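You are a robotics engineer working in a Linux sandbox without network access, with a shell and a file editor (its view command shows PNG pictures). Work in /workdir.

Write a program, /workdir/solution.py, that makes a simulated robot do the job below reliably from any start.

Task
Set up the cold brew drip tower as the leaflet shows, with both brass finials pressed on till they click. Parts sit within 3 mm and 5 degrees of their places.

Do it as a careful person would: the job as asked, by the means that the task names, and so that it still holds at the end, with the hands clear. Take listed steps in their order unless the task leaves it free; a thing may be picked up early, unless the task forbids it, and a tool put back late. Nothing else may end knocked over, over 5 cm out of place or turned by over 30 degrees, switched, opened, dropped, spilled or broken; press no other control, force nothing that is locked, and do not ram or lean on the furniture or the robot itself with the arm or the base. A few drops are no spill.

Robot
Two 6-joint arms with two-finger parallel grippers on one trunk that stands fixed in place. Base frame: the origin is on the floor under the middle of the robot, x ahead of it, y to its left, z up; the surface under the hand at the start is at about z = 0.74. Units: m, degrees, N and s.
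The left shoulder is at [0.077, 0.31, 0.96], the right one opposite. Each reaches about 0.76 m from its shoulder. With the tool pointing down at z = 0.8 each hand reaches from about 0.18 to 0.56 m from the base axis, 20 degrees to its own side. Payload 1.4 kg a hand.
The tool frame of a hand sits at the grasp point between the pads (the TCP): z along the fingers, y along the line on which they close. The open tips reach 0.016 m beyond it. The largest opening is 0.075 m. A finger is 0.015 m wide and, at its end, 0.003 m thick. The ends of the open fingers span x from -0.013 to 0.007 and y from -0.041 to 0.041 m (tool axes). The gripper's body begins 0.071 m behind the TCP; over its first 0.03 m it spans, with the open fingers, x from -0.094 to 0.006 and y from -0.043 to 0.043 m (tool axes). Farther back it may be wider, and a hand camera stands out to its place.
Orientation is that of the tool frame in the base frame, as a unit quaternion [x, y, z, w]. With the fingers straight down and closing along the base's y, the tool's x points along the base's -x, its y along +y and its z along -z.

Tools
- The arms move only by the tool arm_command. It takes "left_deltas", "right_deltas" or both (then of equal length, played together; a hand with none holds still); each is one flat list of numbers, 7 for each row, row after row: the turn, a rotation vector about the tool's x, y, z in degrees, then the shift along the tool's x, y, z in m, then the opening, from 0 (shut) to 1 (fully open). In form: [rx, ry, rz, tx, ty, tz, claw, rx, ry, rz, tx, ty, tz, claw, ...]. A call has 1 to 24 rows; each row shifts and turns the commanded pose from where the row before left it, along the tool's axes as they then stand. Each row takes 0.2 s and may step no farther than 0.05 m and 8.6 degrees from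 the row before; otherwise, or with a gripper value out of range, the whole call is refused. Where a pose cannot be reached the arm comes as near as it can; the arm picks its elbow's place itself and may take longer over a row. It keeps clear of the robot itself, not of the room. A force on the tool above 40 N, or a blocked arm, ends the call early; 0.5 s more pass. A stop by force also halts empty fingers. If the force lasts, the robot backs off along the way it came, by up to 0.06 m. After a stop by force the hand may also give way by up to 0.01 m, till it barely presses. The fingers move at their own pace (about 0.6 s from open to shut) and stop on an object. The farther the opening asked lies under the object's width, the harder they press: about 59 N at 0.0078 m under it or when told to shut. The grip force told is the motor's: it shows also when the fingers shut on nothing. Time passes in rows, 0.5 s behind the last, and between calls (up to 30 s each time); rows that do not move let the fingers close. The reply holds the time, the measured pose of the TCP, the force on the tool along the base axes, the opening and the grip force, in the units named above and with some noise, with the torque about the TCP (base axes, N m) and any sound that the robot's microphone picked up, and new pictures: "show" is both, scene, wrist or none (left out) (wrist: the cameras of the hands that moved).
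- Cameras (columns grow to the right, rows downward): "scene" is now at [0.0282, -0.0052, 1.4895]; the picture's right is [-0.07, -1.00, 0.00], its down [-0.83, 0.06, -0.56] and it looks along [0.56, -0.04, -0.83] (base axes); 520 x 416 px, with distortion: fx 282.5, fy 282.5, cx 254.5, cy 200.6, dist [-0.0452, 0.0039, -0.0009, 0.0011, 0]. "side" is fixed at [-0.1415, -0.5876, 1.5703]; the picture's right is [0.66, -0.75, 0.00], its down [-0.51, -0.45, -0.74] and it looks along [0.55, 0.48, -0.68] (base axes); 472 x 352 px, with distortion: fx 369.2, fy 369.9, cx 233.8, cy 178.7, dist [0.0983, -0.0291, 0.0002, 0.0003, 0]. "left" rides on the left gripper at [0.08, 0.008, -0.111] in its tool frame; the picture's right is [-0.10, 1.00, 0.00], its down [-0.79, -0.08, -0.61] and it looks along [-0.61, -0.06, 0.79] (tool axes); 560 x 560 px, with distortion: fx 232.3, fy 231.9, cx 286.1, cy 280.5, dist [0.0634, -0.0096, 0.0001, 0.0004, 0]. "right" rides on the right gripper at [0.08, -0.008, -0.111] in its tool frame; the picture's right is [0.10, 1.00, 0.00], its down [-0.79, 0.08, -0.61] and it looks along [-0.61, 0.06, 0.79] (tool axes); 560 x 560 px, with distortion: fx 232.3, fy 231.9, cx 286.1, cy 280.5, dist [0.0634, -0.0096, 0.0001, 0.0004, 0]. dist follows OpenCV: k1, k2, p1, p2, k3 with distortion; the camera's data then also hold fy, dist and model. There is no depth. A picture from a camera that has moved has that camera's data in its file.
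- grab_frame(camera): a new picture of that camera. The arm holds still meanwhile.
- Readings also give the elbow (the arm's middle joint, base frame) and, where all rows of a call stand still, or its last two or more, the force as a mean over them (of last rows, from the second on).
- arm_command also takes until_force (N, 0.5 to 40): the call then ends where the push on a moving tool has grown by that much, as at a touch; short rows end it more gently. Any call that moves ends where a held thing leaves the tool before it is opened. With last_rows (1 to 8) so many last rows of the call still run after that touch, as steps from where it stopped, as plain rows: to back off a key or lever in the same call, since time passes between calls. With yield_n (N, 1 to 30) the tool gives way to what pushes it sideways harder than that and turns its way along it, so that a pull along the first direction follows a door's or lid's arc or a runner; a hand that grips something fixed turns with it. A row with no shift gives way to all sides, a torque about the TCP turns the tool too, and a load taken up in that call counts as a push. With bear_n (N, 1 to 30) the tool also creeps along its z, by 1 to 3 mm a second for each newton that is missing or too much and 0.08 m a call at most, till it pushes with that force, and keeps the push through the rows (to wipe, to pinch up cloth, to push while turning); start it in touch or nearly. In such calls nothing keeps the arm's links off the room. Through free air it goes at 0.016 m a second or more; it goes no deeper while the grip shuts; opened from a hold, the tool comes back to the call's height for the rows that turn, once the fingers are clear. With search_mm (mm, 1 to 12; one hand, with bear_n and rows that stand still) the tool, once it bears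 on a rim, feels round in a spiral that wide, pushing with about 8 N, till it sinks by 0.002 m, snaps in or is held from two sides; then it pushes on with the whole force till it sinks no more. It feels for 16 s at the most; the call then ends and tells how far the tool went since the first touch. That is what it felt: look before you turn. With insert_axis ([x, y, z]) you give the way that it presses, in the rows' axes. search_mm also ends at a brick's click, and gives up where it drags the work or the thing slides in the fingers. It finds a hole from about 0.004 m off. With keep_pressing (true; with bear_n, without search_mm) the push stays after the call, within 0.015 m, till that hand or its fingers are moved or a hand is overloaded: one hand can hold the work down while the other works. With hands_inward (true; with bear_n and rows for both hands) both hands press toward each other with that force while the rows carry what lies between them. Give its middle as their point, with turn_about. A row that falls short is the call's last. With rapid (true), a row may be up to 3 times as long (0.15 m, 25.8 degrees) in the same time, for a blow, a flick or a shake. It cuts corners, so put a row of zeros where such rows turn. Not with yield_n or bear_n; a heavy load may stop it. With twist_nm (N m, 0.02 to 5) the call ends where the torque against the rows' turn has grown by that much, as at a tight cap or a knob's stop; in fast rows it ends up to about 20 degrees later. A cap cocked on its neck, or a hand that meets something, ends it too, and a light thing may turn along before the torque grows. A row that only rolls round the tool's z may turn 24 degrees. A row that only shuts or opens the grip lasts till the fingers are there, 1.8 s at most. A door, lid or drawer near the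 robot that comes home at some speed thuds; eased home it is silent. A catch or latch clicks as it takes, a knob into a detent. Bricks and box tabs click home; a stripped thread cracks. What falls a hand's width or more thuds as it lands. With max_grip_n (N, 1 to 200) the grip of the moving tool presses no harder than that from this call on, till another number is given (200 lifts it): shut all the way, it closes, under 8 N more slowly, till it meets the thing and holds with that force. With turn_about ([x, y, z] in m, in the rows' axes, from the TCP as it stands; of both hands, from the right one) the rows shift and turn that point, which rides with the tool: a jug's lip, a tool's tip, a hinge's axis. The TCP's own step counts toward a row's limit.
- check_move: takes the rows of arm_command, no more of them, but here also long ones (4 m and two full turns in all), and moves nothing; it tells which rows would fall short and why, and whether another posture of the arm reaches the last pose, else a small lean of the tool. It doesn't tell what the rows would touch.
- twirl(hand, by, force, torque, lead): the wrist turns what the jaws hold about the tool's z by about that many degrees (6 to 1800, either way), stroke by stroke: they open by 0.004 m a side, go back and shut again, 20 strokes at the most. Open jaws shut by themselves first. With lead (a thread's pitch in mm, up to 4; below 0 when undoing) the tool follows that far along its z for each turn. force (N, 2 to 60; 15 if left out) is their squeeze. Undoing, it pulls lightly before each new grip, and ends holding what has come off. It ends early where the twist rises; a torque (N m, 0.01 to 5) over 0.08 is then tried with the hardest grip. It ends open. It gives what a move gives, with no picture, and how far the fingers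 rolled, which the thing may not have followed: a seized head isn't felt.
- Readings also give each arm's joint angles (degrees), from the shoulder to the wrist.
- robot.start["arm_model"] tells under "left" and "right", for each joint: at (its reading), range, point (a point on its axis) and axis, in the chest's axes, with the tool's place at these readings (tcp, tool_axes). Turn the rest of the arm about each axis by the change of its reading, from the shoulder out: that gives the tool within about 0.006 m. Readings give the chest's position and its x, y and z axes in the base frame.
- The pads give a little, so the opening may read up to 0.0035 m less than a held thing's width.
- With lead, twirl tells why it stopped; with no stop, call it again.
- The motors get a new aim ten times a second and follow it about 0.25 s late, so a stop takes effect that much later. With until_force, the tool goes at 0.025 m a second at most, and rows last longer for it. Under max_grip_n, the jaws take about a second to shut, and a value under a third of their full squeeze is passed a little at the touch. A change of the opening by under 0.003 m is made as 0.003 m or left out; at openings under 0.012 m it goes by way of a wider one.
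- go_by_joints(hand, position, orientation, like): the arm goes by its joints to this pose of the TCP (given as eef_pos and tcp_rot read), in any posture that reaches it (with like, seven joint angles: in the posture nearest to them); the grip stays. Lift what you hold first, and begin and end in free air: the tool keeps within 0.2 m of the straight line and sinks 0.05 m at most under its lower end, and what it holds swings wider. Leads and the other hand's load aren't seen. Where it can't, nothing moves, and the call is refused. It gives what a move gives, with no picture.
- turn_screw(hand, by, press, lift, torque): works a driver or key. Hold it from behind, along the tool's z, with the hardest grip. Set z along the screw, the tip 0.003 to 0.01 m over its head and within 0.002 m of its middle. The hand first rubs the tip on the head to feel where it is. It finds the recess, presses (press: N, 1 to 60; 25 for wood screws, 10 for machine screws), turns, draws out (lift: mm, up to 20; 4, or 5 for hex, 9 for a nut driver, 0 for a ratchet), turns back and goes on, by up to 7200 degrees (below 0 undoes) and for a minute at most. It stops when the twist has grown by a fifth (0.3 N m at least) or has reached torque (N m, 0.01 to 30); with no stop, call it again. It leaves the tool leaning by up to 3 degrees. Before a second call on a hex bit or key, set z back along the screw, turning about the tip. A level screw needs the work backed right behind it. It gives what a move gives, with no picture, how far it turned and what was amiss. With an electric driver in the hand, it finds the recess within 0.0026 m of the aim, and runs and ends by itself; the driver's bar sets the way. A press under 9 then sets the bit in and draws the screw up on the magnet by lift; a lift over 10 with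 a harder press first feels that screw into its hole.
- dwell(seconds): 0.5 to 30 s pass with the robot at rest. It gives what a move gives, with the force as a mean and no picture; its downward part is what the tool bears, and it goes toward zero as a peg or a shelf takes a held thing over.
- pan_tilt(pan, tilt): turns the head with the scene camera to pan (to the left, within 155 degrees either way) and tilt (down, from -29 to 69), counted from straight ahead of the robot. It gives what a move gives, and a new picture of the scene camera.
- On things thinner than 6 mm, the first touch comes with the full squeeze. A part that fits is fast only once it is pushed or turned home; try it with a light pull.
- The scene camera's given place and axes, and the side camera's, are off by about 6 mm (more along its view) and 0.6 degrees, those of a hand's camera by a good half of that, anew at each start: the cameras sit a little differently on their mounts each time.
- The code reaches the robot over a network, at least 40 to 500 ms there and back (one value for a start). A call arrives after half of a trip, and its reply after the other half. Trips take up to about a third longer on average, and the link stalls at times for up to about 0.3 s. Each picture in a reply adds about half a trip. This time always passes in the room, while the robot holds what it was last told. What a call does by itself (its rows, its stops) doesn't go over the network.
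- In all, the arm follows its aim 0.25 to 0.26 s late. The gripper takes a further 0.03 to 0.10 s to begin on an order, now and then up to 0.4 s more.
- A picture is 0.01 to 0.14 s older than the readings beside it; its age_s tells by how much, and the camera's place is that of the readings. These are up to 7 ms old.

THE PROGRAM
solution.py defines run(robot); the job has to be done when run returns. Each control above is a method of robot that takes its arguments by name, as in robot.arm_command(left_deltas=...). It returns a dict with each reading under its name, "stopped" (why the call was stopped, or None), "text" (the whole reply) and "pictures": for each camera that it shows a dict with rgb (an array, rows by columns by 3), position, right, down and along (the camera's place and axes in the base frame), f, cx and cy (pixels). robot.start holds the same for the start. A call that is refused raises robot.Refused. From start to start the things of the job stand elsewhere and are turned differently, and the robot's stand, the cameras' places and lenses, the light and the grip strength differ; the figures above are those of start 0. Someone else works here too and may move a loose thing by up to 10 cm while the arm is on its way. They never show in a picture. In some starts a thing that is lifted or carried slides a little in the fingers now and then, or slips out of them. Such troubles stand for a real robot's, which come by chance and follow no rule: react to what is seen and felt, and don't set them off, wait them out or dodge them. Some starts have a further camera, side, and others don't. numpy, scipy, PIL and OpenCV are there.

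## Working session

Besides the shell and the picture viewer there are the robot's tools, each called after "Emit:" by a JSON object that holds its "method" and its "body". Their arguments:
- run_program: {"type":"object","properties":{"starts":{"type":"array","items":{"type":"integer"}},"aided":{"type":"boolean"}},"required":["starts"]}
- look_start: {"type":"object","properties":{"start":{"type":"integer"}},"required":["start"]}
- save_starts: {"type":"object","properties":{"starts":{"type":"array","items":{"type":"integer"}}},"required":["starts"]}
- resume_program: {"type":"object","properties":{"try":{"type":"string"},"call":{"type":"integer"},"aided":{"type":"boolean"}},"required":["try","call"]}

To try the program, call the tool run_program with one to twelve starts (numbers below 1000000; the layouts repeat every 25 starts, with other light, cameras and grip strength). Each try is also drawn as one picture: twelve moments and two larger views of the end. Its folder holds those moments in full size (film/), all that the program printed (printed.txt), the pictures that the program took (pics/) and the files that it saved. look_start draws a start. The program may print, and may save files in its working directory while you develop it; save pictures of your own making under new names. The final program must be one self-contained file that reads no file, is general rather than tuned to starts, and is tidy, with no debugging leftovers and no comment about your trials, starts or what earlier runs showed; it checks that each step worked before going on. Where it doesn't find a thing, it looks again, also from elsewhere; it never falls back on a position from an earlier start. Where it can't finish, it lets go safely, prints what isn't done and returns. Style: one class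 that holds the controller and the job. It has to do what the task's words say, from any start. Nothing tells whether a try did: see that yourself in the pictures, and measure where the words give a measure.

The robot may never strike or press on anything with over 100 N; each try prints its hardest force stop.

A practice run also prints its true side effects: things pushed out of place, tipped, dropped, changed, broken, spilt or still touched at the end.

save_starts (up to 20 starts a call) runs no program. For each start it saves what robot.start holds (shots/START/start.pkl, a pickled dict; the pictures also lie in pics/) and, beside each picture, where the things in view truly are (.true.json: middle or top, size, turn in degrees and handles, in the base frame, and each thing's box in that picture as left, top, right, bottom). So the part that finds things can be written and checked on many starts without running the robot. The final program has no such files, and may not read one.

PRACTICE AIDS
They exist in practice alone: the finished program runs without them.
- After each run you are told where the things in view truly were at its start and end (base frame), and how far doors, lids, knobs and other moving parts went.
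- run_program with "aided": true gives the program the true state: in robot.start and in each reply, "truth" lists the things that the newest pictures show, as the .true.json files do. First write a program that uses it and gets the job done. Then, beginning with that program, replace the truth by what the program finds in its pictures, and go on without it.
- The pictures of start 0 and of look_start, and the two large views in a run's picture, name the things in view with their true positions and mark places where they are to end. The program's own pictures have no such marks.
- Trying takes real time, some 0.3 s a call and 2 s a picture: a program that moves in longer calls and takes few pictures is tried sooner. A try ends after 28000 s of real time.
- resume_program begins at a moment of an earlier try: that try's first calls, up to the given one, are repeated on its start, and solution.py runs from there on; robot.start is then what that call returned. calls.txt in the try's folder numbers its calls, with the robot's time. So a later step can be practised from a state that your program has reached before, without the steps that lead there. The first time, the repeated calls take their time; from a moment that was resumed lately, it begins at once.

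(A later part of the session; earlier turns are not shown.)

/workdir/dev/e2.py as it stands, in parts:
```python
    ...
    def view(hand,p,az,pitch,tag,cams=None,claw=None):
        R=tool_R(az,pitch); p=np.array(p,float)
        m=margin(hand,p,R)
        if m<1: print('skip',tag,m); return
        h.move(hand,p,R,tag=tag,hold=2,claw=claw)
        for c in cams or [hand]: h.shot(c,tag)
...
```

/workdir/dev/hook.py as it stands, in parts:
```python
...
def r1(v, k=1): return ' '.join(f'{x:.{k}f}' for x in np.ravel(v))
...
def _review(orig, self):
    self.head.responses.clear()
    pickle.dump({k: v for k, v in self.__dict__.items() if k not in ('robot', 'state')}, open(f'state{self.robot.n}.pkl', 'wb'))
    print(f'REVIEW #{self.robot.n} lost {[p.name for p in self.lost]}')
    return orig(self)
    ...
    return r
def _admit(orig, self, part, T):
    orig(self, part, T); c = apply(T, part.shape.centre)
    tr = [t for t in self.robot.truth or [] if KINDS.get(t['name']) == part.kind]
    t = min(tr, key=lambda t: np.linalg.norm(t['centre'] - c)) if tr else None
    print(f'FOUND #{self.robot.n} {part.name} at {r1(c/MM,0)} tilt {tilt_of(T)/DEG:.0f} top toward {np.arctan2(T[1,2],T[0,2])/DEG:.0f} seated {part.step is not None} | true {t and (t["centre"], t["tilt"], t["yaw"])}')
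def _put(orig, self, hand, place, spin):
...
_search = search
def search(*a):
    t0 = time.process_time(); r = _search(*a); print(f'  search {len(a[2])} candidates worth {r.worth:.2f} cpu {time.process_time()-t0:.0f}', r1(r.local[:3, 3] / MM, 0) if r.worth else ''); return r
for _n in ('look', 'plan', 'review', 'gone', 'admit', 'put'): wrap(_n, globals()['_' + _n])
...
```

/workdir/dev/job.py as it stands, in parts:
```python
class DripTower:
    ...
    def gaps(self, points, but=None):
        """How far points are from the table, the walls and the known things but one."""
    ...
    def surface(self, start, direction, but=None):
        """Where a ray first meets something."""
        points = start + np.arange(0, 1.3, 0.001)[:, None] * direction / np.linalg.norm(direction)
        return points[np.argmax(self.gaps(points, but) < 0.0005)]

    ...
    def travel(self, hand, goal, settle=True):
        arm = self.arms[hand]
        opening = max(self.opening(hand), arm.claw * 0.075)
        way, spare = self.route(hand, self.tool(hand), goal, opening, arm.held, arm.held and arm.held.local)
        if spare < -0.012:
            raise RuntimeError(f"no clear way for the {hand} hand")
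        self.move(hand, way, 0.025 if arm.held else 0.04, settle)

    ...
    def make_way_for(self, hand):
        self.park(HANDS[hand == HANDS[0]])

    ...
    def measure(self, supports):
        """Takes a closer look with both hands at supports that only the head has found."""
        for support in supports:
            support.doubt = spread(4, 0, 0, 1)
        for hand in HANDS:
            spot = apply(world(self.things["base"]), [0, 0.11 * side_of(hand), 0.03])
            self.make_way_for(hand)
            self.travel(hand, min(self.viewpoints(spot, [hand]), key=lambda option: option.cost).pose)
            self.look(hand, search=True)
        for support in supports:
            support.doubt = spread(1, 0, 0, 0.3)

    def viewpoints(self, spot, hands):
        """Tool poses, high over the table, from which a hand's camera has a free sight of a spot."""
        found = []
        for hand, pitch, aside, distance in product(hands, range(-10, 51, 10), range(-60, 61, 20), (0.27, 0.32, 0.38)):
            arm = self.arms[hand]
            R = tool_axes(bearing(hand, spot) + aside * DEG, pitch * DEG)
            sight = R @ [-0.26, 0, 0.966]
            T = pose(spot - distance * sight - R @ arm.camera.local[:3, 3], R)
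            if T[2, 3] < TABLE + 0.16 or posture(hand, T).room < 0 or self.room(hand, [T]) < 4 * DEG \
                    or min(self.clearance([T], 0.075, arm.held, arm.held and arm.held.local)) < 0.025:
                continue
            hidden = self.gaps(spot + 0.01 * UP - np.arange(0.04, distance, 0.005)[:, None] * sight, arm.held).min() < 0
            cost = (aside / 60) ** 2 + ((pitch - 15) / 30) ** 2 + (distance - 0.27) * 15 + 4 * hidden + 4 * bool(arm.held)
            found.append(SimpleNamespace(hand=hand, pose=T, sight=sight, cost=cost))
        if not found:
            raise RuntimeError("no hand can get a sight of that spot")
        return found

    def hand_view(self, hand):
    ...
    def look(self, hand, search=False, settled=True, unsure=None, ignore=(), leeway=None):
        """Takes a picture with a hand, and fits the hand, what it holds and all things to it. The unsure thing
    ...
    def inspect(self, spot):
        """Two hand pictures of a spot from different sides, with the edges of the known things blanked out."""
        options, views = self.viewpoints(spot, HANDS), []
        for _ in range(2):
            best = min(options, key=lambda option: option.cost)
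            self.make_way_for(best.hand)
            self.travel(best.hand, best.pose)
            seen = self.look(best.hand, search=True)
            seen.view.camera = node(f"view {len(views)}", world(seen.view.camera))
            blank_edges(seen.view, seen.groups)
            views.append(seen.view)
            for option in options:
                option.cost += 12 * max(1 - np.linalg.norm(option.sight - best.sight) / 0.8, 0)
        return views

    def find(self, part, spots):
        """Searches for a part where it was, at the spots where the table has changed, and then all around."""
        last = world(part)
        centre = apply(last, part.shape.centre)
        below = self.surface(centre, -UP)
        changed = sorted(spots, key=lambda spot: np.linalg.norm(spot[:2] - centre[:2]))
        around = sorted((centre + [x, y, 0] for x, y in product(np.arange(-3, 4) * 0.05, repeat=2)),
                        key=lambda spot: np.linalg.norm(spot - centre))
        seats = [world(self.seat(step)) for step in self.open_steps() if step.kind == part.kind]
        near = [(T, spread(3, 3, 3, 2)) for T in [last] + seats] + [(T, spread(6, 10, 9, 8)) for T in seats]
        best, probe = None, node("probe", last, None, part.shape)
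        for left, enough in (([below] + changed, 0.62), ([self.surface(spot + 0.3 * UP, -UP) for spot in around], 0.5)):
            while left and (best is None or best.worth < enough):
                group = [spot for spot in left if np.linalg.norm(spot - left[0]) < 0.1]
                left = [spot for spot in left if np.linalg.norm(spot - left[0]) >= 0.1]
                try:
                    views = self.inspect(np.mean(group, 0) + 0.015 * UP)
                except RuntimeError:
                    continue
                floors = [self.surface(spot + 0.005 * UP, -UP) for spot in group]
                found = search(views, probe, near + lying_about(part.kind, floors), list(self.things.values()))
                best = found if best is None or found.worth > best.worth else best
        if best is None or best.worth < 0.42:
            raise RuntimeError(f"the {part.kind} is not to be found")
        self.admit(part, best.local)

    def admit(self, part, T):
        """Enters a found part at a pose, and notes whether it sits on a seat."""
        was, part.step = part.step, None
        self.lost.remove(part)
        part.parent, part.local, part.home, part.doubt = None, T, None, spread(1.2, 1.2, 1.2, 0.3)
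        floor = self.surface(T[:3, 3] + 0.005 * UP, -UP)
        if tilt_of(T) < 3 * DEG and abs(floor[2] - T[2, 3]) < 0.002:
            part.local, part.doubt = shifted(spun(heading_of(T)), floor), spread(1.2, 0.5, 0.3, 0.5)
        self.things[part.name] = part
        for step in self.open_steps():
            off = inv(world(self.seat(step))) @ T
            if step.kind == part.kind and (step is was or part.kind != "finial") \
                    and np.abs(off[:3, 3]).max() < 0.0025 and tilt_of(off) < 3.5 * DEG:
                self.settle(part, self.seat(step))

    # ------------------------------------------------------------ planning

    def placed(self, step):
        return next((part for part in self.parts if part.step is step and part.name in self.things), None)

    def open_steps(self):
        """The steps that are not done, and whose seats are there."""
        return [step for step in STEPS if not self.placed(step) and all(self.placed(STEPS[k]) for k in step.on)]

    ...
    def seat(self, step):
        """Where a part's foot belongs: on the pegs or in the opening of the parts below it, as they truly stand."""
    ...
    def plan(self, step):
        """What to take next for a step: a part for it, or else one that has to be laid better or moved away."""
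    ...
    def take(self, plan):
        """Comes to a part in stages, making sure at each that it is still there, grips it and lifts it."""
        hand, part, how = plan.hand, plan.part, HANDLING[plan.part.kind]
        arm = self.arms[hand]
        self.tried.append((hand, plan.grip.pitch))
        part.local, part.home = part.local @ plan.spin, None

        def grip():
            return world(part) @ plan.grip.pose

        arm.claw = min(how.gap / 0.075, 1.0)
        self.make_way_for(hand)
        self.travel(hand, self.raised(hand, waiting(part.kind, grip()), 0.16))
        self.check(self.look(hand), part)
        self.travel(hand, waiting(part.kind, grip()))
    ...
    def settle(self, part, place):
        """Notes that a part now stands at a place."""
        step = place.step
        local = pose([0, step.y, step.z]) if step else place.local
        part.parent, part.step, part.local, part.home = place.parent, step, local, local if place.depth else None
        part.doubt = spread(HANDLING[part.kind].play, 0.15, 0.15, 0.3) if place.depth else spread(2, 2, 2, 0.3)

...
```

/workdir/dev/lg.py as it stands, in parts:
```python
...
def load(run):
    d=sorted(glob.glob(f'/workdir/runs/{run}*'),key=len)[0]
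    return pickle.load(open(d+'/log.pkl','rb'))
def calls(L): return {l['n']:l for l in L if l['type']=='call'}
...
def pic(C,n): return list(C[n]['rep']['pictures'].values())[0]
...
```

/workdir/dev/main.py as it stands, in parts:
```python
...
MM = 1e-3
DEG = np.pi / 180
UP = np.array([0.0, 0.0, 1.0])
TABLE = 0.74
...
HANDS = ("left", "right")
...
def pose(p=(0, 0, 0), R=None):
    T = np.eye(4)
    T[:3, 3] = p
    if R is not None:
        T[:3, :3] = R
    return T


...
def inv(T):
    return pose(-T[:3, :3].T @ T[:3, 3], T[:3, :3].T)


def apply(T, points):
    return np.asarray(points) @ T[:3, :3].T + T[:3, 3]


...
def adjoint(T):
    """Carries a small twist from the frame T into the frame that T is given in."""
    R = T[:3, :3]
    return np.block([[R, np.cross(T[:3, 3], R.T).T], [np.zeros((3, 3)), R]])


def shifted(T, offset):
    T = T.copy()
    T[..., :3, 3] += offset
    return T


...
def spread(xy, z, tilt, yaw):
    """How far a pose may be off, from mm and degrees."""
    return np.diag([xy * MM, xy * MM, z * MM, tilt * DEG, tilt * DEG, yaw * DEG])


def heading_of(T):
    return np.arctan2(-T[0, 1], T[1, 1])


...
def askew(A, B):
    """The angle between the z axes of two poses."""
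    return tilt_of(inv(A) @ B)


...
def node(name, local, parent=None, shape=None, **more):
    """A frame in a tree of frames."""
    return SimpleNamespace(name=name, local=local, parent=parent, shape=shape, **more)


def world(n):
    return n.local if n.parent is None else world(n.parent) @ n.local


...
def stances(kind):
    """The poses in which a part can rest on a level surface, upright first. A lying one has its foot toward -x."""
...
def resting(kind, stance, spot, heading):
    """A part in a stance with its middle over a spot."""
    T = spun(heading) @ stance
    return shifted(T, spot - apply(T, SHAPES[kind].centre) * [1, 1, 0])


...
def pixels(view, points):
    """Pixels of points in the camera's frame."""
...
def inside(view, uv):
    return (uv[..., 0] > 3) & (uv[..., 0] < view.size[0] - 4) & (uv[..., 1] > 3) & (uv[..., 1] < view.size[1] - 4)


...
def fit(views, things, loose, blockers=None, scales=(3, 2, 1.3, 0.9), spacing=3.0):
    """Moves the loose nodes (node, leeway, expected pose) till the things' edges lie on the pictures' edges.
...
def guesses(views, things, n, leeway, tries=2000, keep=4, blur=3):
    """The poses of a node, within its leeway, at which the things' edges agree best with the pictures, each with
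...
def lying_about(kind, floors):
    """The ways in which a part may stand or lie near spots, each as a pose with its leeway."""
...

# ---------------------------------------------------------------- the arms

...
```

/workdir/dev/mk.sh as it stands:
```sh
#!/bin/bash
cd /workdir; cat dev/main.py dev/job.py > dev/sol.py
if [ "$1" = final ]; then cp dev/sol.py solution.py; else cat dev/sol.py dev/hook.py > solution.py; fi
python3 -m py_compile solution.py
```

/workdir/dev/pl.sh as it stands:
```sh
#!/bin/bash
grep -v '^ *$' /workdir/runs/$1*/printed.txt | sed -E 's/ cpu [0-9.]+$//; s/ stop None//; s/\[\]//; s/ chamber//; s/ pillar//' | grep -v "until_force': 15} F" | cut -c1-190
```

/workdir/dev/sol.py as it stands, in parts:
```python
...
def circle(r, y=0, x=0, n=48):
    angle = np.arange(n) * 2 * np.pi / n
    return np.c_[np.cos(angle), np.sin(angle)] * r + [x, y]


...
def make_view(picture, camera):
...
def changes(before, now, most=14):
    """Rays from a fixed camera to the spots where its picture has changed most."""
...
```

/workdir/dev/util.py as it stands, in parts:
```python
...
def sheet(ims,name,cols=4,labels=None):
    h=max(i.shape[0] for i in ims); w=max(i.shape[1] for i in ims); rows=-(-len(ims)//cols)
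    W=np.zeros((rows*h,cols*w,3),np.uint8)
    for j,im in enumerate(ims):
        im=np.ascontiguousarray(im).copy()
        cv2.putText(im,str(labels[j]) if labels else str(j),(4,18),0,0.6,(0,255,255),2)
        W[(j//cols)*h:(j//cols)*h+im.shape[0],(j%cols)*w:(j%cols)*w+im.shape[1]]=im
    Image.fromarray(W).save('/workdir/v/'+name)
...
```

```bash
cd /workdir; dev/pl.sh 018_start26 | awk '/PLAN #3[0-9][0-9]/{f=1} f' | head -64 | cut -c1-170
```

```text
PLAN #313 t535.9 finial 12 right pitch 45 at 0 0 13 az -16->39 to 466 -10 1035 cost 6.1
 #315 look r scene 0.85 dhand -0.1 1.1 -1.0 finial 12 m 0.85/42
 #317 look r scene 0.87 dhand 0.8 0.3 -0.4 finial 12 m 0.88/43
 #319 look r scene 0.88 dhand 0.4 -0.1 -0.0 finial 12 m 0.85/49
  #321 t554.6 right {'max_grip_n': 200} F [0.8, -0.3, 0.4] open 20.8 grip 58.0 
 #323 look r scene 0.86 dhand -0.4 -0.1 -0.3 finial 12 m 0.90/24 slid 0.1 -0.0 0.2 0.0 0.1 -0.0
 #326 look r scene 0.88 dhand 0.1 1.8 0.0 finial 12 m 0.88/24 slid 0.1 -0.1 0.1 0.1 0.2 -0.1 at -0.9 75.1 279.1 tilt 0.2 1.1 | true mid 0 77 foot 278 tilt 1
 #328 look r scene 0.86 dhand 0.1 0.1 -0.4 finial 12 m 0.84/24 slid 0.0 -0.0 0.0 0.0 -0.0 -0.0 at -0.4 74.3 262.4 tilt 0.2 0.3 | true mid 1 76 foot 262 tilt 0
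 #330 look r scene 0.87 dhand 0.4 0.3 -0.4 finial 12 m 0.85/24 slid 0.0 0.2 0.0 -0.1 0.1 0.1 at 0.7 74.2 254.5 tilt 0.1 0.1 | true mid 1 76 foot 254 tilt 0
 #332 look r scene 0.85 dhand -0.0 0.2 0.4 finial 12 m 0.85/24 slid 0.0 -0.2 0.0 0.1 -0.1 -0.1 at 1.0 74.6 250.7 tilt -0.1 0.5 | true mid 1 76 foot 251 tilt 0
  #333 t576.1 right {} F [-1.4, -1.4, 4.6] open 20.8 grip 57.9 
 #334 look r scene 0.80 dhand -1.9 1.6 2.8 finial 12 m 0.78/24 slid -0.0 0.1 -0.0 -0.1 0.0 0.0 at -1.5 76.3 249.8 tilt -0.3 0.7 | true mid 0 75 foot 248 tilt 1
  #335 t578.7 right {} F [1.3, 0.8, 12.1] open 20.8 grip 57.8 ['heard: snap']
  #336 t580.7 right {} F [2.1, 0.3, 7.3] open 20.8 grip 57.9 
  #337 t582.9 right {} F [1.9, 1.8, 2.1] open 20.8 grip 58.0 
  #338 t584.2 right {'max_grip_n': 6} F [-2.9, -1.4, -1.0] open 21.4 grip 9.2 
  #339 t586.1 right {} F [-2.0, -2.9, -0.9] open 24.8 grip 0.1 
  #340 t587.5 right {} F [0.6, 0.6, 0.3] open 44.0 grip 0.1 
 #342 look r scene 0.87 dhand -0.8 0.7 -0.1 finial 12 m 0.85/43 at 0.5 74.9 247.0 tilt 0.0 -0.0 | true mid 1 76 foot 247 tilt 0
REVIEW #342 lost 
PLAN #344 t593.4 finial 11 right pitch 45 at 0 0 13 az -3->19 to 491 -155 1035 cost 6.2
 #346 look r scene 0.87 dhand -0.4 0.6 -0.4 finial 11 m 0.88/42
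 #348 look r scene 0.85 dhand 0.9 0.2 0.3 finial 11 m 0.86/43
 #350 look r scene 0.79 dhand 0.9 -0.1 -0.2 finial 11 m 0.08/48
Trouble: the finial is not where it should be
REVIEW #351 lost ['finial 11']
 #355 look r scene 0.87 dhand 0.5 0.3 -0.4 finial 11 m 0.00/0
 #359 look l scene 0.84 dhand -0.1 0.3 -2.7 finial 11 m 0.00/0
  search 146 candidates worth 0.62 cpu 2 377 -348 744
 #362 look r scene 0.85 dhand -0.3 0.5 -0.7 finial 11 m 0.00/0
 #365 look l scene 0.82 dhand -0.7 -0.5 -1.1 finial 11 m 0.00/0
  search 29 candidates worth 0.26 cpu 1 425 -122 757
 #368 look r scene 0.78 dhand -2.1 -2.7 4.5 finial 11 m 0.00/0
 #370 look r scene 0.88 dhand -0.4 1.3 -0.5 finial 11 m 0.00/0
  search 16 candidates worth 0.10 cpu 1 451 -586 764
 #373 look l scene 0.82 dhand -0.5 -2.6 -1.0 finial 11 m 0.00/0
 #376 look r scene 0.87 dhand -1.2 -1.2 0.0 finial 11 m 0.00/0
  search 16 candidates worth 0.36 cpu 1 428 -37 946
FOUND #376 finial 11 at 376 -347 758 tilt 6 top toward 142 seated False | true ([0.369, -0.352, 0.758], 0, -88.0)
PLAN #376 t687.5 finial 11 right pitch 30 at 0 0 13 az -8->19 to 490 -158 1039 cost 9.2
 #378 look r scene 0.88 dhand -0.0 -0.7 -0.1 finial 11 m 0.86/27
 #380 look r scene 0.87 dhand 0.3 -0.4 -0.1 finial 11 m 0.81/39
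 #382 look r scene 0.87 dhand 0.5 -0.4 -0.1 finial 11 m 0.81/45
  #384 t706.1 right {'max_grip_n': 200} F [0.3, 0.3, -1.3] open 20.8 grip 57.9 
 #386 look r scene 0.88 dhand -0.2 1.3 -0.3 finial 11 m 0.88/26 slid -0.2 0.1 0.3 -0.0 -0.1 0.0
 #389 look r scene 0.82 dhand -0.1 -0.9 0.6 finial 11 m 0.89/26 slid 0.1 0.1 0.1 -0.0 -0.2 0.0 at -1.5 -74.6 278.2 tilt -0.3 0.0 | true mid 0 -74 foot 276 tilt 5
 #391 look r scene 0.83 dhand 0.6 -0.1 -0.2 finial 11 m 0.88/26 slid 0.0 -0.0 0.0 0.0 0.0 -0.0 at 0.2 -75.9 261.8 tilt 0.4 0.2 | true mid 2 -75 foot 260 tilt 5
 #393 look r scene 0.83 dhand -0.1 0.1 -0.2 finial 11 m 0.88/26 slid 0.0 0.0 0.0 -0.0 -0.0 0.0 at -1.8 -74.8 265.1 tilt 0.1 0.1 | true mid 0 -74 foot 263 tilt 5
 #395 look r scene 0.83 dhand 0.2 0.1 0.1 finial 11 m 0.89/26 slid 0.0 -0.0 0.0 -0.0 0.0 0.0 at -0.3 -74.1 264.1 tilt 0.1 0.0 | true mid 1 -73 foot 262 tilt 5
 #397 look r scene 0.82 dhand -0.2 0.3 -0.1 finial 11 m 0.85/26 slid -0.0 0.0 -0.0 0.0 -0.0 -0.0 at 0.3 -73.7 255.0 tilt 0.0 0.1 | true mid 2 -73 foot 253 tilt 5
 #399 look r scene 0.82 dhand 0.5 -0.2 -0.5 finial 11 m 0.80/26 slid 0.0 0.1 0.0 -0.1 0.0 0.0 at -0.4 -74.0 250.0 tilt 0.2 -0.0 | true mid 0 -73 foot 249 tilt 5
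  #400 t733.0 right {} F [-3.7, -0.9, 4.2] open 20.8 grip 57.7 
 #401 look r scene 0.81 dhand 0.6 1.4 2.1 finial 11 m 0.72/26 slid 0.1 -0.1 0.0 0.1 0.2 -0.0 at 1.1 -73.9 249.1 tilt -1.0 0.3 | true mid 4 -74 foot 248 tilt 4
  #402 t736.3 right {} F [1.5, 0.3, 11.0] open 20.8 grip 57.8 
 #403 look r scene 0.80 dhand 0.3 1.0 1.8 finial 11 m 0.71/26 slid -0.0 -0.0 -0.0 0.0 -0.0 -0.0 at 0.7 -74.2 248.8 tilt -1.1 0.2 | true mid 4 -74 foot 247 tilt 4
  #404 t739.6 right {} F [-2.7, 0.2, 12.7] open 20.8 grip 57.5 
 #405 look r scene 0.81 dhand 0.3 0.8 1.5 finial 11 m 0.72/26 slid -0.0 -0.0 0.0 0.0 0.0 -0.0 at 0.6 -74.3 248.6 tilt -1.4 0.1 | true mid 4 -74 foot 247 tilt 4
  #406 t742.9 right {} F [-1.1, 0.1, 16.1] open 20.8 grip 58.1 ['heard: snap']
  #407 t745.0 right {} F [-3.7, -1.7, 8.1] open 20.8 grip 57.5 
  #408 t747.0 right {} F [2.9, 1.1, 1.5] open 20.8 grip 57.5 
  #409 t748.2 right {'max_grip_n': 6} F [3.6, 0.0, 1.5] open 21.4 grip 9.4 
  #410 t750.1 right {} F [0.0, 0.4, -0.1] open 25.4 grip 0.1 
  #411 t751.6 right {} F [-1.0, 0.2, -0.4] open 44.3 grip 0.1 
 #413 look r scene 0.82 dhand -0.2 0.0 0.6 finial 11 m 0.89/39 at -0.3 -74.8 247.0 tilt -0.0 0.0 | true mid 0 -74 foot 247 tilt 0
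```

```bash
cd /workdir; python3 - <<'E'
s=open('dev/job.py').read()
def rep(a,b,cnt=1):
    global s
    assert s.count(a)>=1,a
    s=s.replace(a,b,cnt)
def between(a,b,new):
    global s
    i=s.index(a); j=s.index(b,i); s=s[:i]+new+s[j:]
between('    def find(self','    # ------------------------------------------------------------ planning','''    def find(self, part, spots):
        """Searches for a part where it was, at the spots where the table has changed, and then all around."""
        last = world(part)
        centre = apply(last, part.shape.centre)
        changed = [self.surface(centre, -UP)] + sorted(spots, key=lambda spot: np.linalg.norm((spot - centre)[:2]))
        steps = sorted(product(np.arange(-3, 4) * 0.05, repeat=2), key=np.linalg.norm)
        around = [self.surface(centre + [x, y, 0.3], -UP) for x, y in steps]
        seats = [world(self.seat(step)) for step in self.open_steps() if step.kind == part.kind]
        near = [(T, spread(3, 3, 3, 2)) for T in [last] + seats] + [(T, spread(6, 10, 9, 8)) for T in seats]
        best = SimpleNamespace(worth=0, mean=0)
        for left, enough in ((changed, 0.68), (around, 0.58)):
            while left and (best.mean < enough or best.worth < 0.45):
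                group = [spot for spot in left if np.linalg.norm(spot - left[0]) < 0.1]
                left = [spot for spot in left if np.linalg.norm(spot - left[0]) >= 0.1]
                views = self.inspect(np.mean(group, 0) + 0.015 * UP)
                floors = [self.surface(spot + 0.005 * UP, -UP) for spot in group]
                found = search(views, part.shape, near + lying_about(part.kind, floors), list(self.things.values()))
                best = max(best, found, key=lambda result: result.worth)
        if best.worth < 0.42:
            raise RuntimeError(f"the {part.kind} is not to be found")
        self.admit(part, best)

    def admit(self, part, found):
        """Enters a found part. If a seat or a level stance explains the pictures as well, that is where it is."""
        T, centre = found.local, apply(found.local, part.shape.centre)
        plain = [(self.seat(step), spread(0.5, 0.1, 0.1, 0.3)) for step in self.open_steps()
                 if step.kind == part.kind and (step is part.step or part.kind != "finial")]
        for stance in stances(part.kind):
            heading = heading_of(T) if abs(stance[2, 2]) > 0.99 else np.arctan2(T[1, 2], T[0, 2])
            P = resting(part.kind, stance, centre, heading)
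            P = shifted(P, centre - apply(P, part.shape.centre))
            drops = np.arange(0.01, -0.01, -0.0005)[:, None] * UP
            touches = self.gaps(apply(P, part.shape.skin) + drops[:, None]).min(1) < 0
            plain.append((node("stance", shifted(P, drops[touches.argmax()]), step=None), spread(3, 0.3, 0.2, 3)))
        part.parent, part.step, part.home = None, None, None
        part.local, part.doubt = T, spread(1.2, 1.2, 1.2, 0.3)
        for place, leeway in plain:
            P = world(place)
            if np.linalg.norm(apply(P, part.shape.centre) - centre) < 0.006 and askew(P, T) < 15 * DEG:
                result = try_pose(found.views, part.shape, P, leeway, list(self.things.values()))
                if result.worth > found.worth - 0.04 and not place.step:
                    part.local, part.doubt = result.local, level(part.shape, P, spread(1.2, 0.4, 0.2, 1))
                    break
                if result.worth > found.worth - 0.04 and np.linalg.norm((result.local - P)[:3, 3]) < 0.0025:
                    self.settle(part, place)
                    break
        self.lost.remove(part)
        self.things[part.name] = part

''')
rep('''        options, views = self.viewpoints(spot, HANDS), []
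        for _ in range(2):
            best = min(options, key=lambda option: option.cost)
            self.make_way_for(best.hand)
            self.travel(best.hand, best.pose)
''','''        options, views = self.viewpoints(spot, HANDS), []
        while options and len(views) < 2:
            best = min(options, key=lambda option: option.cost)
            self.make_way_for(best.hand)
            self.travel(best.hand, best.pose)
''')
rep('''        if not found:
            raise RuntimeError("no hand can get a sight of that spot")
        return found
''','''        return sorted(found, key=lambda option: option.cost)
''')
rep('''            self.make_way_for(hand)
            self.travel(hand, min(self.viewpoints(spot, [hand]), key=lambda option: option.cost).pose)
            self.look(hand, search=True)
''','''            self.make_way_for(hand)
            for option in self.viewpoints(spot, [hand])[:3]:
                self.travel(hand, option.pose)
                if self.look(hand, search=True).good:
                    break
''')
rep('''        part.local, part.home = part.local @ plan.spin, None
''','''        part.local, part.home, part.doubt = part.local @ plan.spin, None, adjoint(inv(plan.spin)) @ part.doubt
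''')
open('dev/job.py','w').write(s)
s=open('dev/main.py').read()
between('def search(','# ---------------------------------------------------------------- the arms','''def level(shape, T, leeway):
    """A leeway along the room's axes and about the middle of a shape at T, in that shape's frame."""
    return adjoint(inv(T) @ pose(apply(T, shape.centre))) @ leeway


def try_pose(views, shape, T, leeway, blockers):
    probe = node("probe", T, None, shape)
    result = fit(views, [probe], [(probe, level(shape, T, leeway), T)], blockers + [probe], spacing=2.0)
    result.local, result.views = probe.local, views
    return result


def search(views, shape, candidates, blockers):
    """Tries a shape at and around candidate poses, and returns the best fit to the pictures."""
    rough = []
    for T, leeway in candidates:
        if views and all(inside(view, pixels(view, apply(inv(world(view.camera)) @ T, shape.centre))) for view in views):
            probe = node("probe", T, None, shape)
            rough += guesses(views, [probe], probe, level(shape, T, leeway), tries=1500, keep=2)
    results = [try_pose(views, shape, T, spread(8, 8, 8, 8), blockers)
               for _, T in sorted(rough, key=lambda guess: -guess[0])[:24]]
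    return max(results, key=lambda result: result.worth, default=SimpleNamespace(worth=0, mean=0))


''')
open('dev/main.py','w').write(s)
s=open('dev/hook.py').read()
rep('''def _admit(orig, self, part, T):
    orig(self, part, T); c =''','''def _admit(orig, self, part, found):
    orig(self, part, found); T = world(part); c =''')
rep("worth {r.worth:.2f}","worth {r.worth:.2f} mean {r.mean:.2f}")
rep("(t[\"centre\"], t[\"tilt\"], t[\"yaw\"])}')","(t[\"centre\"], t[\"tilt\"], t[\"yaw\"])} rel', t and r1((c - world(self.things['base'])[:3, 3] - t['centre'] + self._base0) / MM, 0))")
rep("    print(f'REVIEW","    self._base0 = np.r_[[t for t in self.robot.start['truth'] if t['name'] == 'drip tower base'][0]['centre'][:2], TABLE] if self.robot.start.get('truth') else 0\n    print(f'REVIEW")
open('dev/hook.py','w').write(s)
E
cat > dev/sabotage.py <<'E'
items = [dict(kind='carafe', by=(-10, -15, 30)), dict(kind='long pillar', by=(-30, -20, 50), turn=(3, 5, 0)), dict(kind='plate', by=(10, 20, 60), turn=(0, 0, 10)),
         dict(kind='filter', by=(0, 20, 60), turn=(4, 4, 0)), dict(kind='finial', by=(0, 20, 60), turn=(4, 4, 0)), dict(kind='water chamber', by=(-70, 0, 20), turn=(2, 2, 0)), dict(kind='lid', by=(0, 20, 70), turn=(4, 4, 0))]
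E
dev/mk.sh
```

```text
(no output)
```

Emit:
{"method": "run_program", "body": {"starts": [27,40], "aided": true}}

```text
start 27: the program ran to its end; ended at 1225 s after 652 calls; force stops 0; side effects: none; picture: runs/019_start27/film.png
truly, at the start (base frame, m): drip tower base middle [0.523, 0.03, 0.758], turned -88.0 degrees; long pillar middle [0.622, 0.367, 0.812], turned -90.0 degrees; long pillar middle [0.622, 0.307, 0.812], turned -90.0 degrees; holder plate middle [0.412, 0.278, 0.761], turned -90.0 degrees; short pillar middle [0.622, 0.247, 0.8], turned -90.0 degrees; short pillar middle [0.621, 0.187, 0.8], turned -90.0 degrees; holder plate middle [0.527, 0.278, 0.761], turned -90.0 degrees; small carafe middle [0.575, -0.285, 0.786], turned -90.0 degrees; grounds chamber middle [0.48, -0.16, 0.774], turned -90.0 degrees; stem filter middle [0.48, -0.245, 0.783], turned -90.0 degrees; water chamber middle [0.575, -0.165, 0.803], turned -90.0 degrees; chamber lid middle [0.48, -0.328, 0.76], turned -90.0 degrees; brass finial middle [0.405, -0.2, 0.758], turned -90.0 degrees; brass finial middle [0.405, -0.28, 0.758], turned -90.0 degrees; tower glass tray middle [0.5, -0.24, 0.762], turned -90.0 degrees; tower frame tray middle [0.507, 0.278, 0.748], turned -90.0 degrees
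truly, at the end (base frame, m): drip tower base middle [0.523, 0.03, 0.758], turned -88.0 degrees; long pillar middle [0.521, 0.104, 0.83], turned -116.0 degrees; long pillar middle [0.525, -0.046, 0.83], turned -128.0 degrees; holder plate middle [0.524, 0.03, 0.882], turned -88.0 degrees; short pillar middle [0.525, -0.046, 0.943], turned -127.0 degrees; short pillar middle [0.521, 0.104, 0.943], turned -100.0 degrees; holder plate middle [0.523, 0.029, 0.982], turned -88.0 degrees; small carafe middle [0.524, 0.03, 0.804], turned -65.0 degrees; grounds chamber middle [0.524, 0.03, 0.891], turned -78.0 degrees; stem filter middle [0.525, 0.03, 0.904], turned -72.0 degrees; water chamber middle [0.524, 0.03, 1.006], turned -47.0 degrees; chamber lid middle [0.523, 0.031, 1.072], turned -81.0 degrees; brass finial middle [0.525, -0.046, 1.002], turned -78.0 degrees; brass finial middle [0.521, 0.104, 1.002], turned -52.0 degrees; tower frame tray middle [0.507, 0.279, 0.748], turned -90.0 degrees; tower glass tray middle [0.5, -0.241, 0.762], turned -90.0 degrees

start 40: the program ran to its end; ended at 722 s after 359 calls; force stops 0; side effects: none; picture: runs/019_start40/film.png
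truly, at the start (base frame, m): drip tower base middle [0.483, -0.134, 0.758], turned -80.0 degrees; long pillar middle [0.612, 0.216, 0.812], turned -91.0 degrees; long pillar middle [0.611, 0.156, 0.812], turned -91.0 degrees; holder plate middle [0.4, 0.129, 0.761], turned -91.0 degrees; short pillar middle [0.61, 0.096, 0.8], turned -91.0 degrees; short pillar middle [0.609, 0.036, 0.8], turned -91.0 degrees; holder plate middle [0.515, 0.127, 0.761], turned -91.0 degrees; small carafe middle [0.587, -0.437, 0.786], turned -89.0 degrees; grounds chamber middle [0.49, -0.314, 0.774], turned -89.0 degrees; stem filter middle [0.491, -0.399, 0.783], turned -89.0 degrees; water chamber middle [0.585, -0.317, 0.803], turned -89.0 degrees; chamber lid middle [0.493, -0.482, 0.76], turned -89.0 degrees; brass finial middle [0.415, -0.356, 0.758], turned -89.0 degrees; brass finial middle [0.417, -0.436, 0.758], turned -89.0 degrees; tower glass tray middle [0.511, -0.394, 0.762], turned -89.0 degrees; tower frame tray middle [0.495, 0.128, 0.748], turned -91.0 degrees
truly, at the end (base frame, m): drip tower base middle [0.483, -0.134, 0.758], turned -80.0 degrees; long pillar middle [0.495, -0.208, 0.83], turned -130.0 degrees; long pillar middle [0.471, -0.06, 0.83], turned -113.0 degrees; holder plate middle [0.483, -0.134, 0.882], turned -81.0 degrees; short pillar middle [0.47, -0.06, 0.943], turned -108.0 degrees; short pillar middle [0.495, -0.208, 0.943], turned -141.0 degrees; holder plate middle [0.519, 0.146, 0.761], turned -100.0 degrees; small carafe middle [0.482, -0.134, 0.804], turned -85.0 degrees; grounds chamber middle [0.484, -0.133, 0.891], turned -63.0 degrees; stem filter middle [0.484, -0.132, 0.904], turned -60.0 degrees; water chamber middle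 [0.585, -0.317, 0.803], turned -89.0 degrees; chamber lid middle [0.493, -0.482, 0.76], turned -89.0 degrees; brass finial middle [0.415, -0.356, 0.758], turned -89.0 degrees; brass finial middle [0.417, -0.436, 0.758], turned -89.0 degrees; tower glass tray middle [0.511, -0.394, 0.762], turned -89.0 degrees; tower frame tray middle [0.495, 0.127, 0.748], turned -91.0 degrees
```

```bash
cd /workdir; python3 dev/sumry.py 019 | cut -c1-220
```

```text
019_start27  caR40:10 caR55:11 loL45:6 loL60:12 loL50:13 plL28:6 plL35:12 grR40:12 fiR45:6 fiR55:19 shL45:10 shL45:10 plL35:13 fiL45:6 fiR50:12 fiR45:12 waR55:10 waR130:9 waR90:14 liR55:12 liR55:9 snaps 2
      DROPPED #26 {'kind': 'carafe', 'by': (-10, -15, 30)}
     #26 Trouble: test drop
        search 263 candidates worth 0.59 mean 0.62 cpu 8 554 -295 744
        search 55 candidates worth 0.42 mean 0.45 cpu 2 727 -346 782
        search 81 candidates worth 0.19 mean 0.21 cpu 3 459 -560 780
      FOUND #41 carafe 6 at 553 -294 787 tilt 0 top toward 152 seated False | true ([0.553, -0.297, 0.786], 0, -93.0) rel -1 4 1
      DROPPED #85 {'kind': 'long pillar', 'by': (-30, -20, 50), 'turn': (3, 5, 0)}
     #85 Trouble: test drop
        search 122 candidates worth 0.76 mean 0.83 cpu 4 584 286 743
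      FOUND #92 long pillar 1 at 584 286 812 tilt 0 top toward -123 seated False | true ([0.583, 0.285, 0.812], 0, -92.0) rel 0 -0 -0
      DROPPED #172 {'kind': 'plate', 'by': (10, 20, 60), 'turn': (0, 0, 10)}
     #172 Trouble: test drop
        search 81 candidates worth 0.80 mean 0.82 cpu 7 531 299 756
      FOUND #180 plate 5 at 531 299 761 tilt 0 top toward 72 seated False | true ([0.529, 0.297, 0.761], 0, -96.0) rel 1 -0 -0
      DROPPED #259 {'kind': 'filter', 'by': (0, 20, 60), 'turn': (4, 4, 0)}
     #259 Trouble: test drop
        search 159 candidates worth 0.76 mean 0.83 cpu 4 472 -228 744
      FOUND #267 filter 8 at 472 -228 783 tilt 0 top toward 140 seated False | true ([0.472, -0.23, 0.783], 0, -93.0) rel -1 1 0
      DROPPED #418 {'kind': 'finial', 'by': (0, 20, 60), 'turn': (4, 4, 0)}
     #418 Trouble: test drop
        search 122 candidates worth 0.60 mean 0.78 cpu 2 388 -172 744
      FOUND #426 finial 11 at 388 -173 758 tilt 0 top toward -93 seated False | true ([0.387, -0.175, 0.758], 0, -97.0) rel -1 1 -0
      DROPPED #511 {'kind': 'water chamber', 'by': (-70, 0, 20), 'turn': (2, 2, 0)}
     #511 Trouble: test drop
        search 157 candidates worth 0.62 mean 0.65 cpu 6 455 -174 768
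        search 31 candidates worth 0.37 mean 0.39 cpu 2 709 -165 779
        search 31 candidates worth 0.39 mean 0.42 cpu 2 737 -215 760
      FOUND #528 water chamber 9 at 502 -142 775 tilt 83 top toward 35 seated False | true ([0.5, -0.143, 0.775], 84, -58.0) rel -2 0 0
      REST #538 404 -171 772 tilt 90 cost 12.0
      DROPPED #603 {'kind': 'lid', 'by': (0, 20, 70), 'turn': (4, 4, 0)}
     #603 Trouble: test drop
        search 146 candidates worth 0.51 mean 0.56 cpu 5 476 -305 745
        search 16 candidates worth 0.48 mean 0.55 cpu 1 571 -160 786
        search 42 candidates worth 0.29 mean 0.33 cpu 2 489 -634 765
        search 146 candidates worth 0.60 mean 0.65 cpu 5 477 -305 744
      FOUND #625 lid 10 at 477 -305 760 tilt 2 top toward 127 seated False | true ([0.474, -0.306, 0.761], 0, -106.0) rel 0 -0 -1
      #54 carafe 6 slid [0.6 0.  0.1] [ 0.1  2.1 -0.2]
019_start40  caR40:6 caR55:8 loL50:6 loL60:10 loL50:13 plL35:6 plR25:12 grR40:12 fiR40:6 fiR25:19 shL60:12 shL45:10 plR38:0 plR38:0 plR38:0 plR38:0 plR38:0 plR35:0 snaps 0
      DROPPED #26 {'kind': 'carafe', 'by': (-10, -15, 30)}
     #26 Trouble: test drop
        search 237 candidates worth 0.68 mean 0.72 cpu 8 559 -389 744
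      FOUND #33 carafe 6 at 559 -389 787 tilt 0 top toward 117 seated False | true ([0.568, -0.392, 0.786], 0, -97.0) rel -2 0 1
      DROPPED #71 {'kind': 'long pillar', 'by': (-30, -20, 50), 'turn': (3, 5, 0)}
     #71 Trouble: test drop
        search 83 candidates worth 0.76 mean 0.83 cpu 3 567 136 745
      FOUND #79 long pillar 1 at 566 135 812 tilt 0 top toward -104 seated False | true ([0.571, 0.136, 0.812], 0, -93.0) rel 2 -4 0
      DROPPED #155 {'kind': 'plate', 'by': (10, 20, 60), 'turn': (0, 0, 10)}
     #155 Trouble: test drop
        search 69 candidates worth 0.81 mean 0.83 cpu 7 515 148 755
      FOUND #163 plate 5 at 515 148 760 tilt 0 top toward -132 seated False | true ([0.519, 0.146, 0.761], 0, -100.0) rel 2 -1 -1
      DROPPED #241 {'kind': 'filter', 'by': (0, 20, 60), 'turn': (4, 4, 0)}
     #241 Trouble: test drop
        search 120 candidates worth 0.82 mean 0.90 cpu 3 473 -380 744
      FOUND #248 filter 8 at 473 -380 783 tilt 0 top toward 178 seated False | true ([0.481, -0.383, 0.783], 0, -91.0) rel -2 -0 0
     #352 Trouble: no clear way for the right hand
     #352 Trouble: no clear way for the right hand
     #352 Trouble: no clear way for the right hand
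     #352 Trouble: no clear way for the right hand
     #352 Trouble: no clear way for the right hand
     #352 Trouble: no clear way for the right hand
      Not done: plate, finial, finial, water chamber, lid
      #50 carafe 6 slid [0.9 0.1 0.1] [0. 2. 0.]
```

```bash
cd /workdir; cat >> dev/lg.py <<'E'
def heads(L):
    C=calls(L); out={}
    for l in L:
        if l['type']=='head': out[l['n']]=(make_view(pic(C,l['n']),node('head',l['camera'])),l)
    return out
E
python3 - <<'E'
import sys; sys.path.insert(0,'dev')
from lg import *
L=load('019_start27'); H=heads(L); ns=sorted(H); print(ns)
ims=[]
for k in (1,len(ns)-2,len(ns)-5):
    before,now=H[ns[k-1]][0],H[ns[k]][0]
    ratio = np.log(cv2.GaussianBlur(now.image, (0, 0), 1) + 30) - np.log(cv2.GaussianBlur(before.image, (0, 0), 1) + 30)
    change = np.linalg.norm(ratio - cv2.GaussianBlur(ratio, (0, 0), 8), axis=2)
    print(np.median(change),np.median(ratio.reshape(-1,3),0)*100)
    change = cv2.GaussianBlur(change, (0, 0), 2) / np.median(change)
    im=now.image.astype(np.uint8).copy()
    for r in changes(before,now):
        uv=pixels(now,r@now.camera.local[:3,:3]); cv2.circle(im,uv.round().astype(int).tolist(),3,(255,0,0),1)
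    ims+=[im,np.repeat((change*25).clip(0,255).astype(np.uint8)[...,None],3,2),(128+ratio*400).clip(0,255).astype(np.uint8)]
sheet(ims,'a.png',3)
E
```

```text
[12, 29, 71, 88, 124, 158, 175, 213, 245, 262, 314, 342, 370, 404, 421, 462, 497, 514, 553, 589, 606, 652]
0.005723959 [0. 0. 0.]
0.005596035 [0. 0. 0.]
0.005618035 [0. 0. 0.]
```

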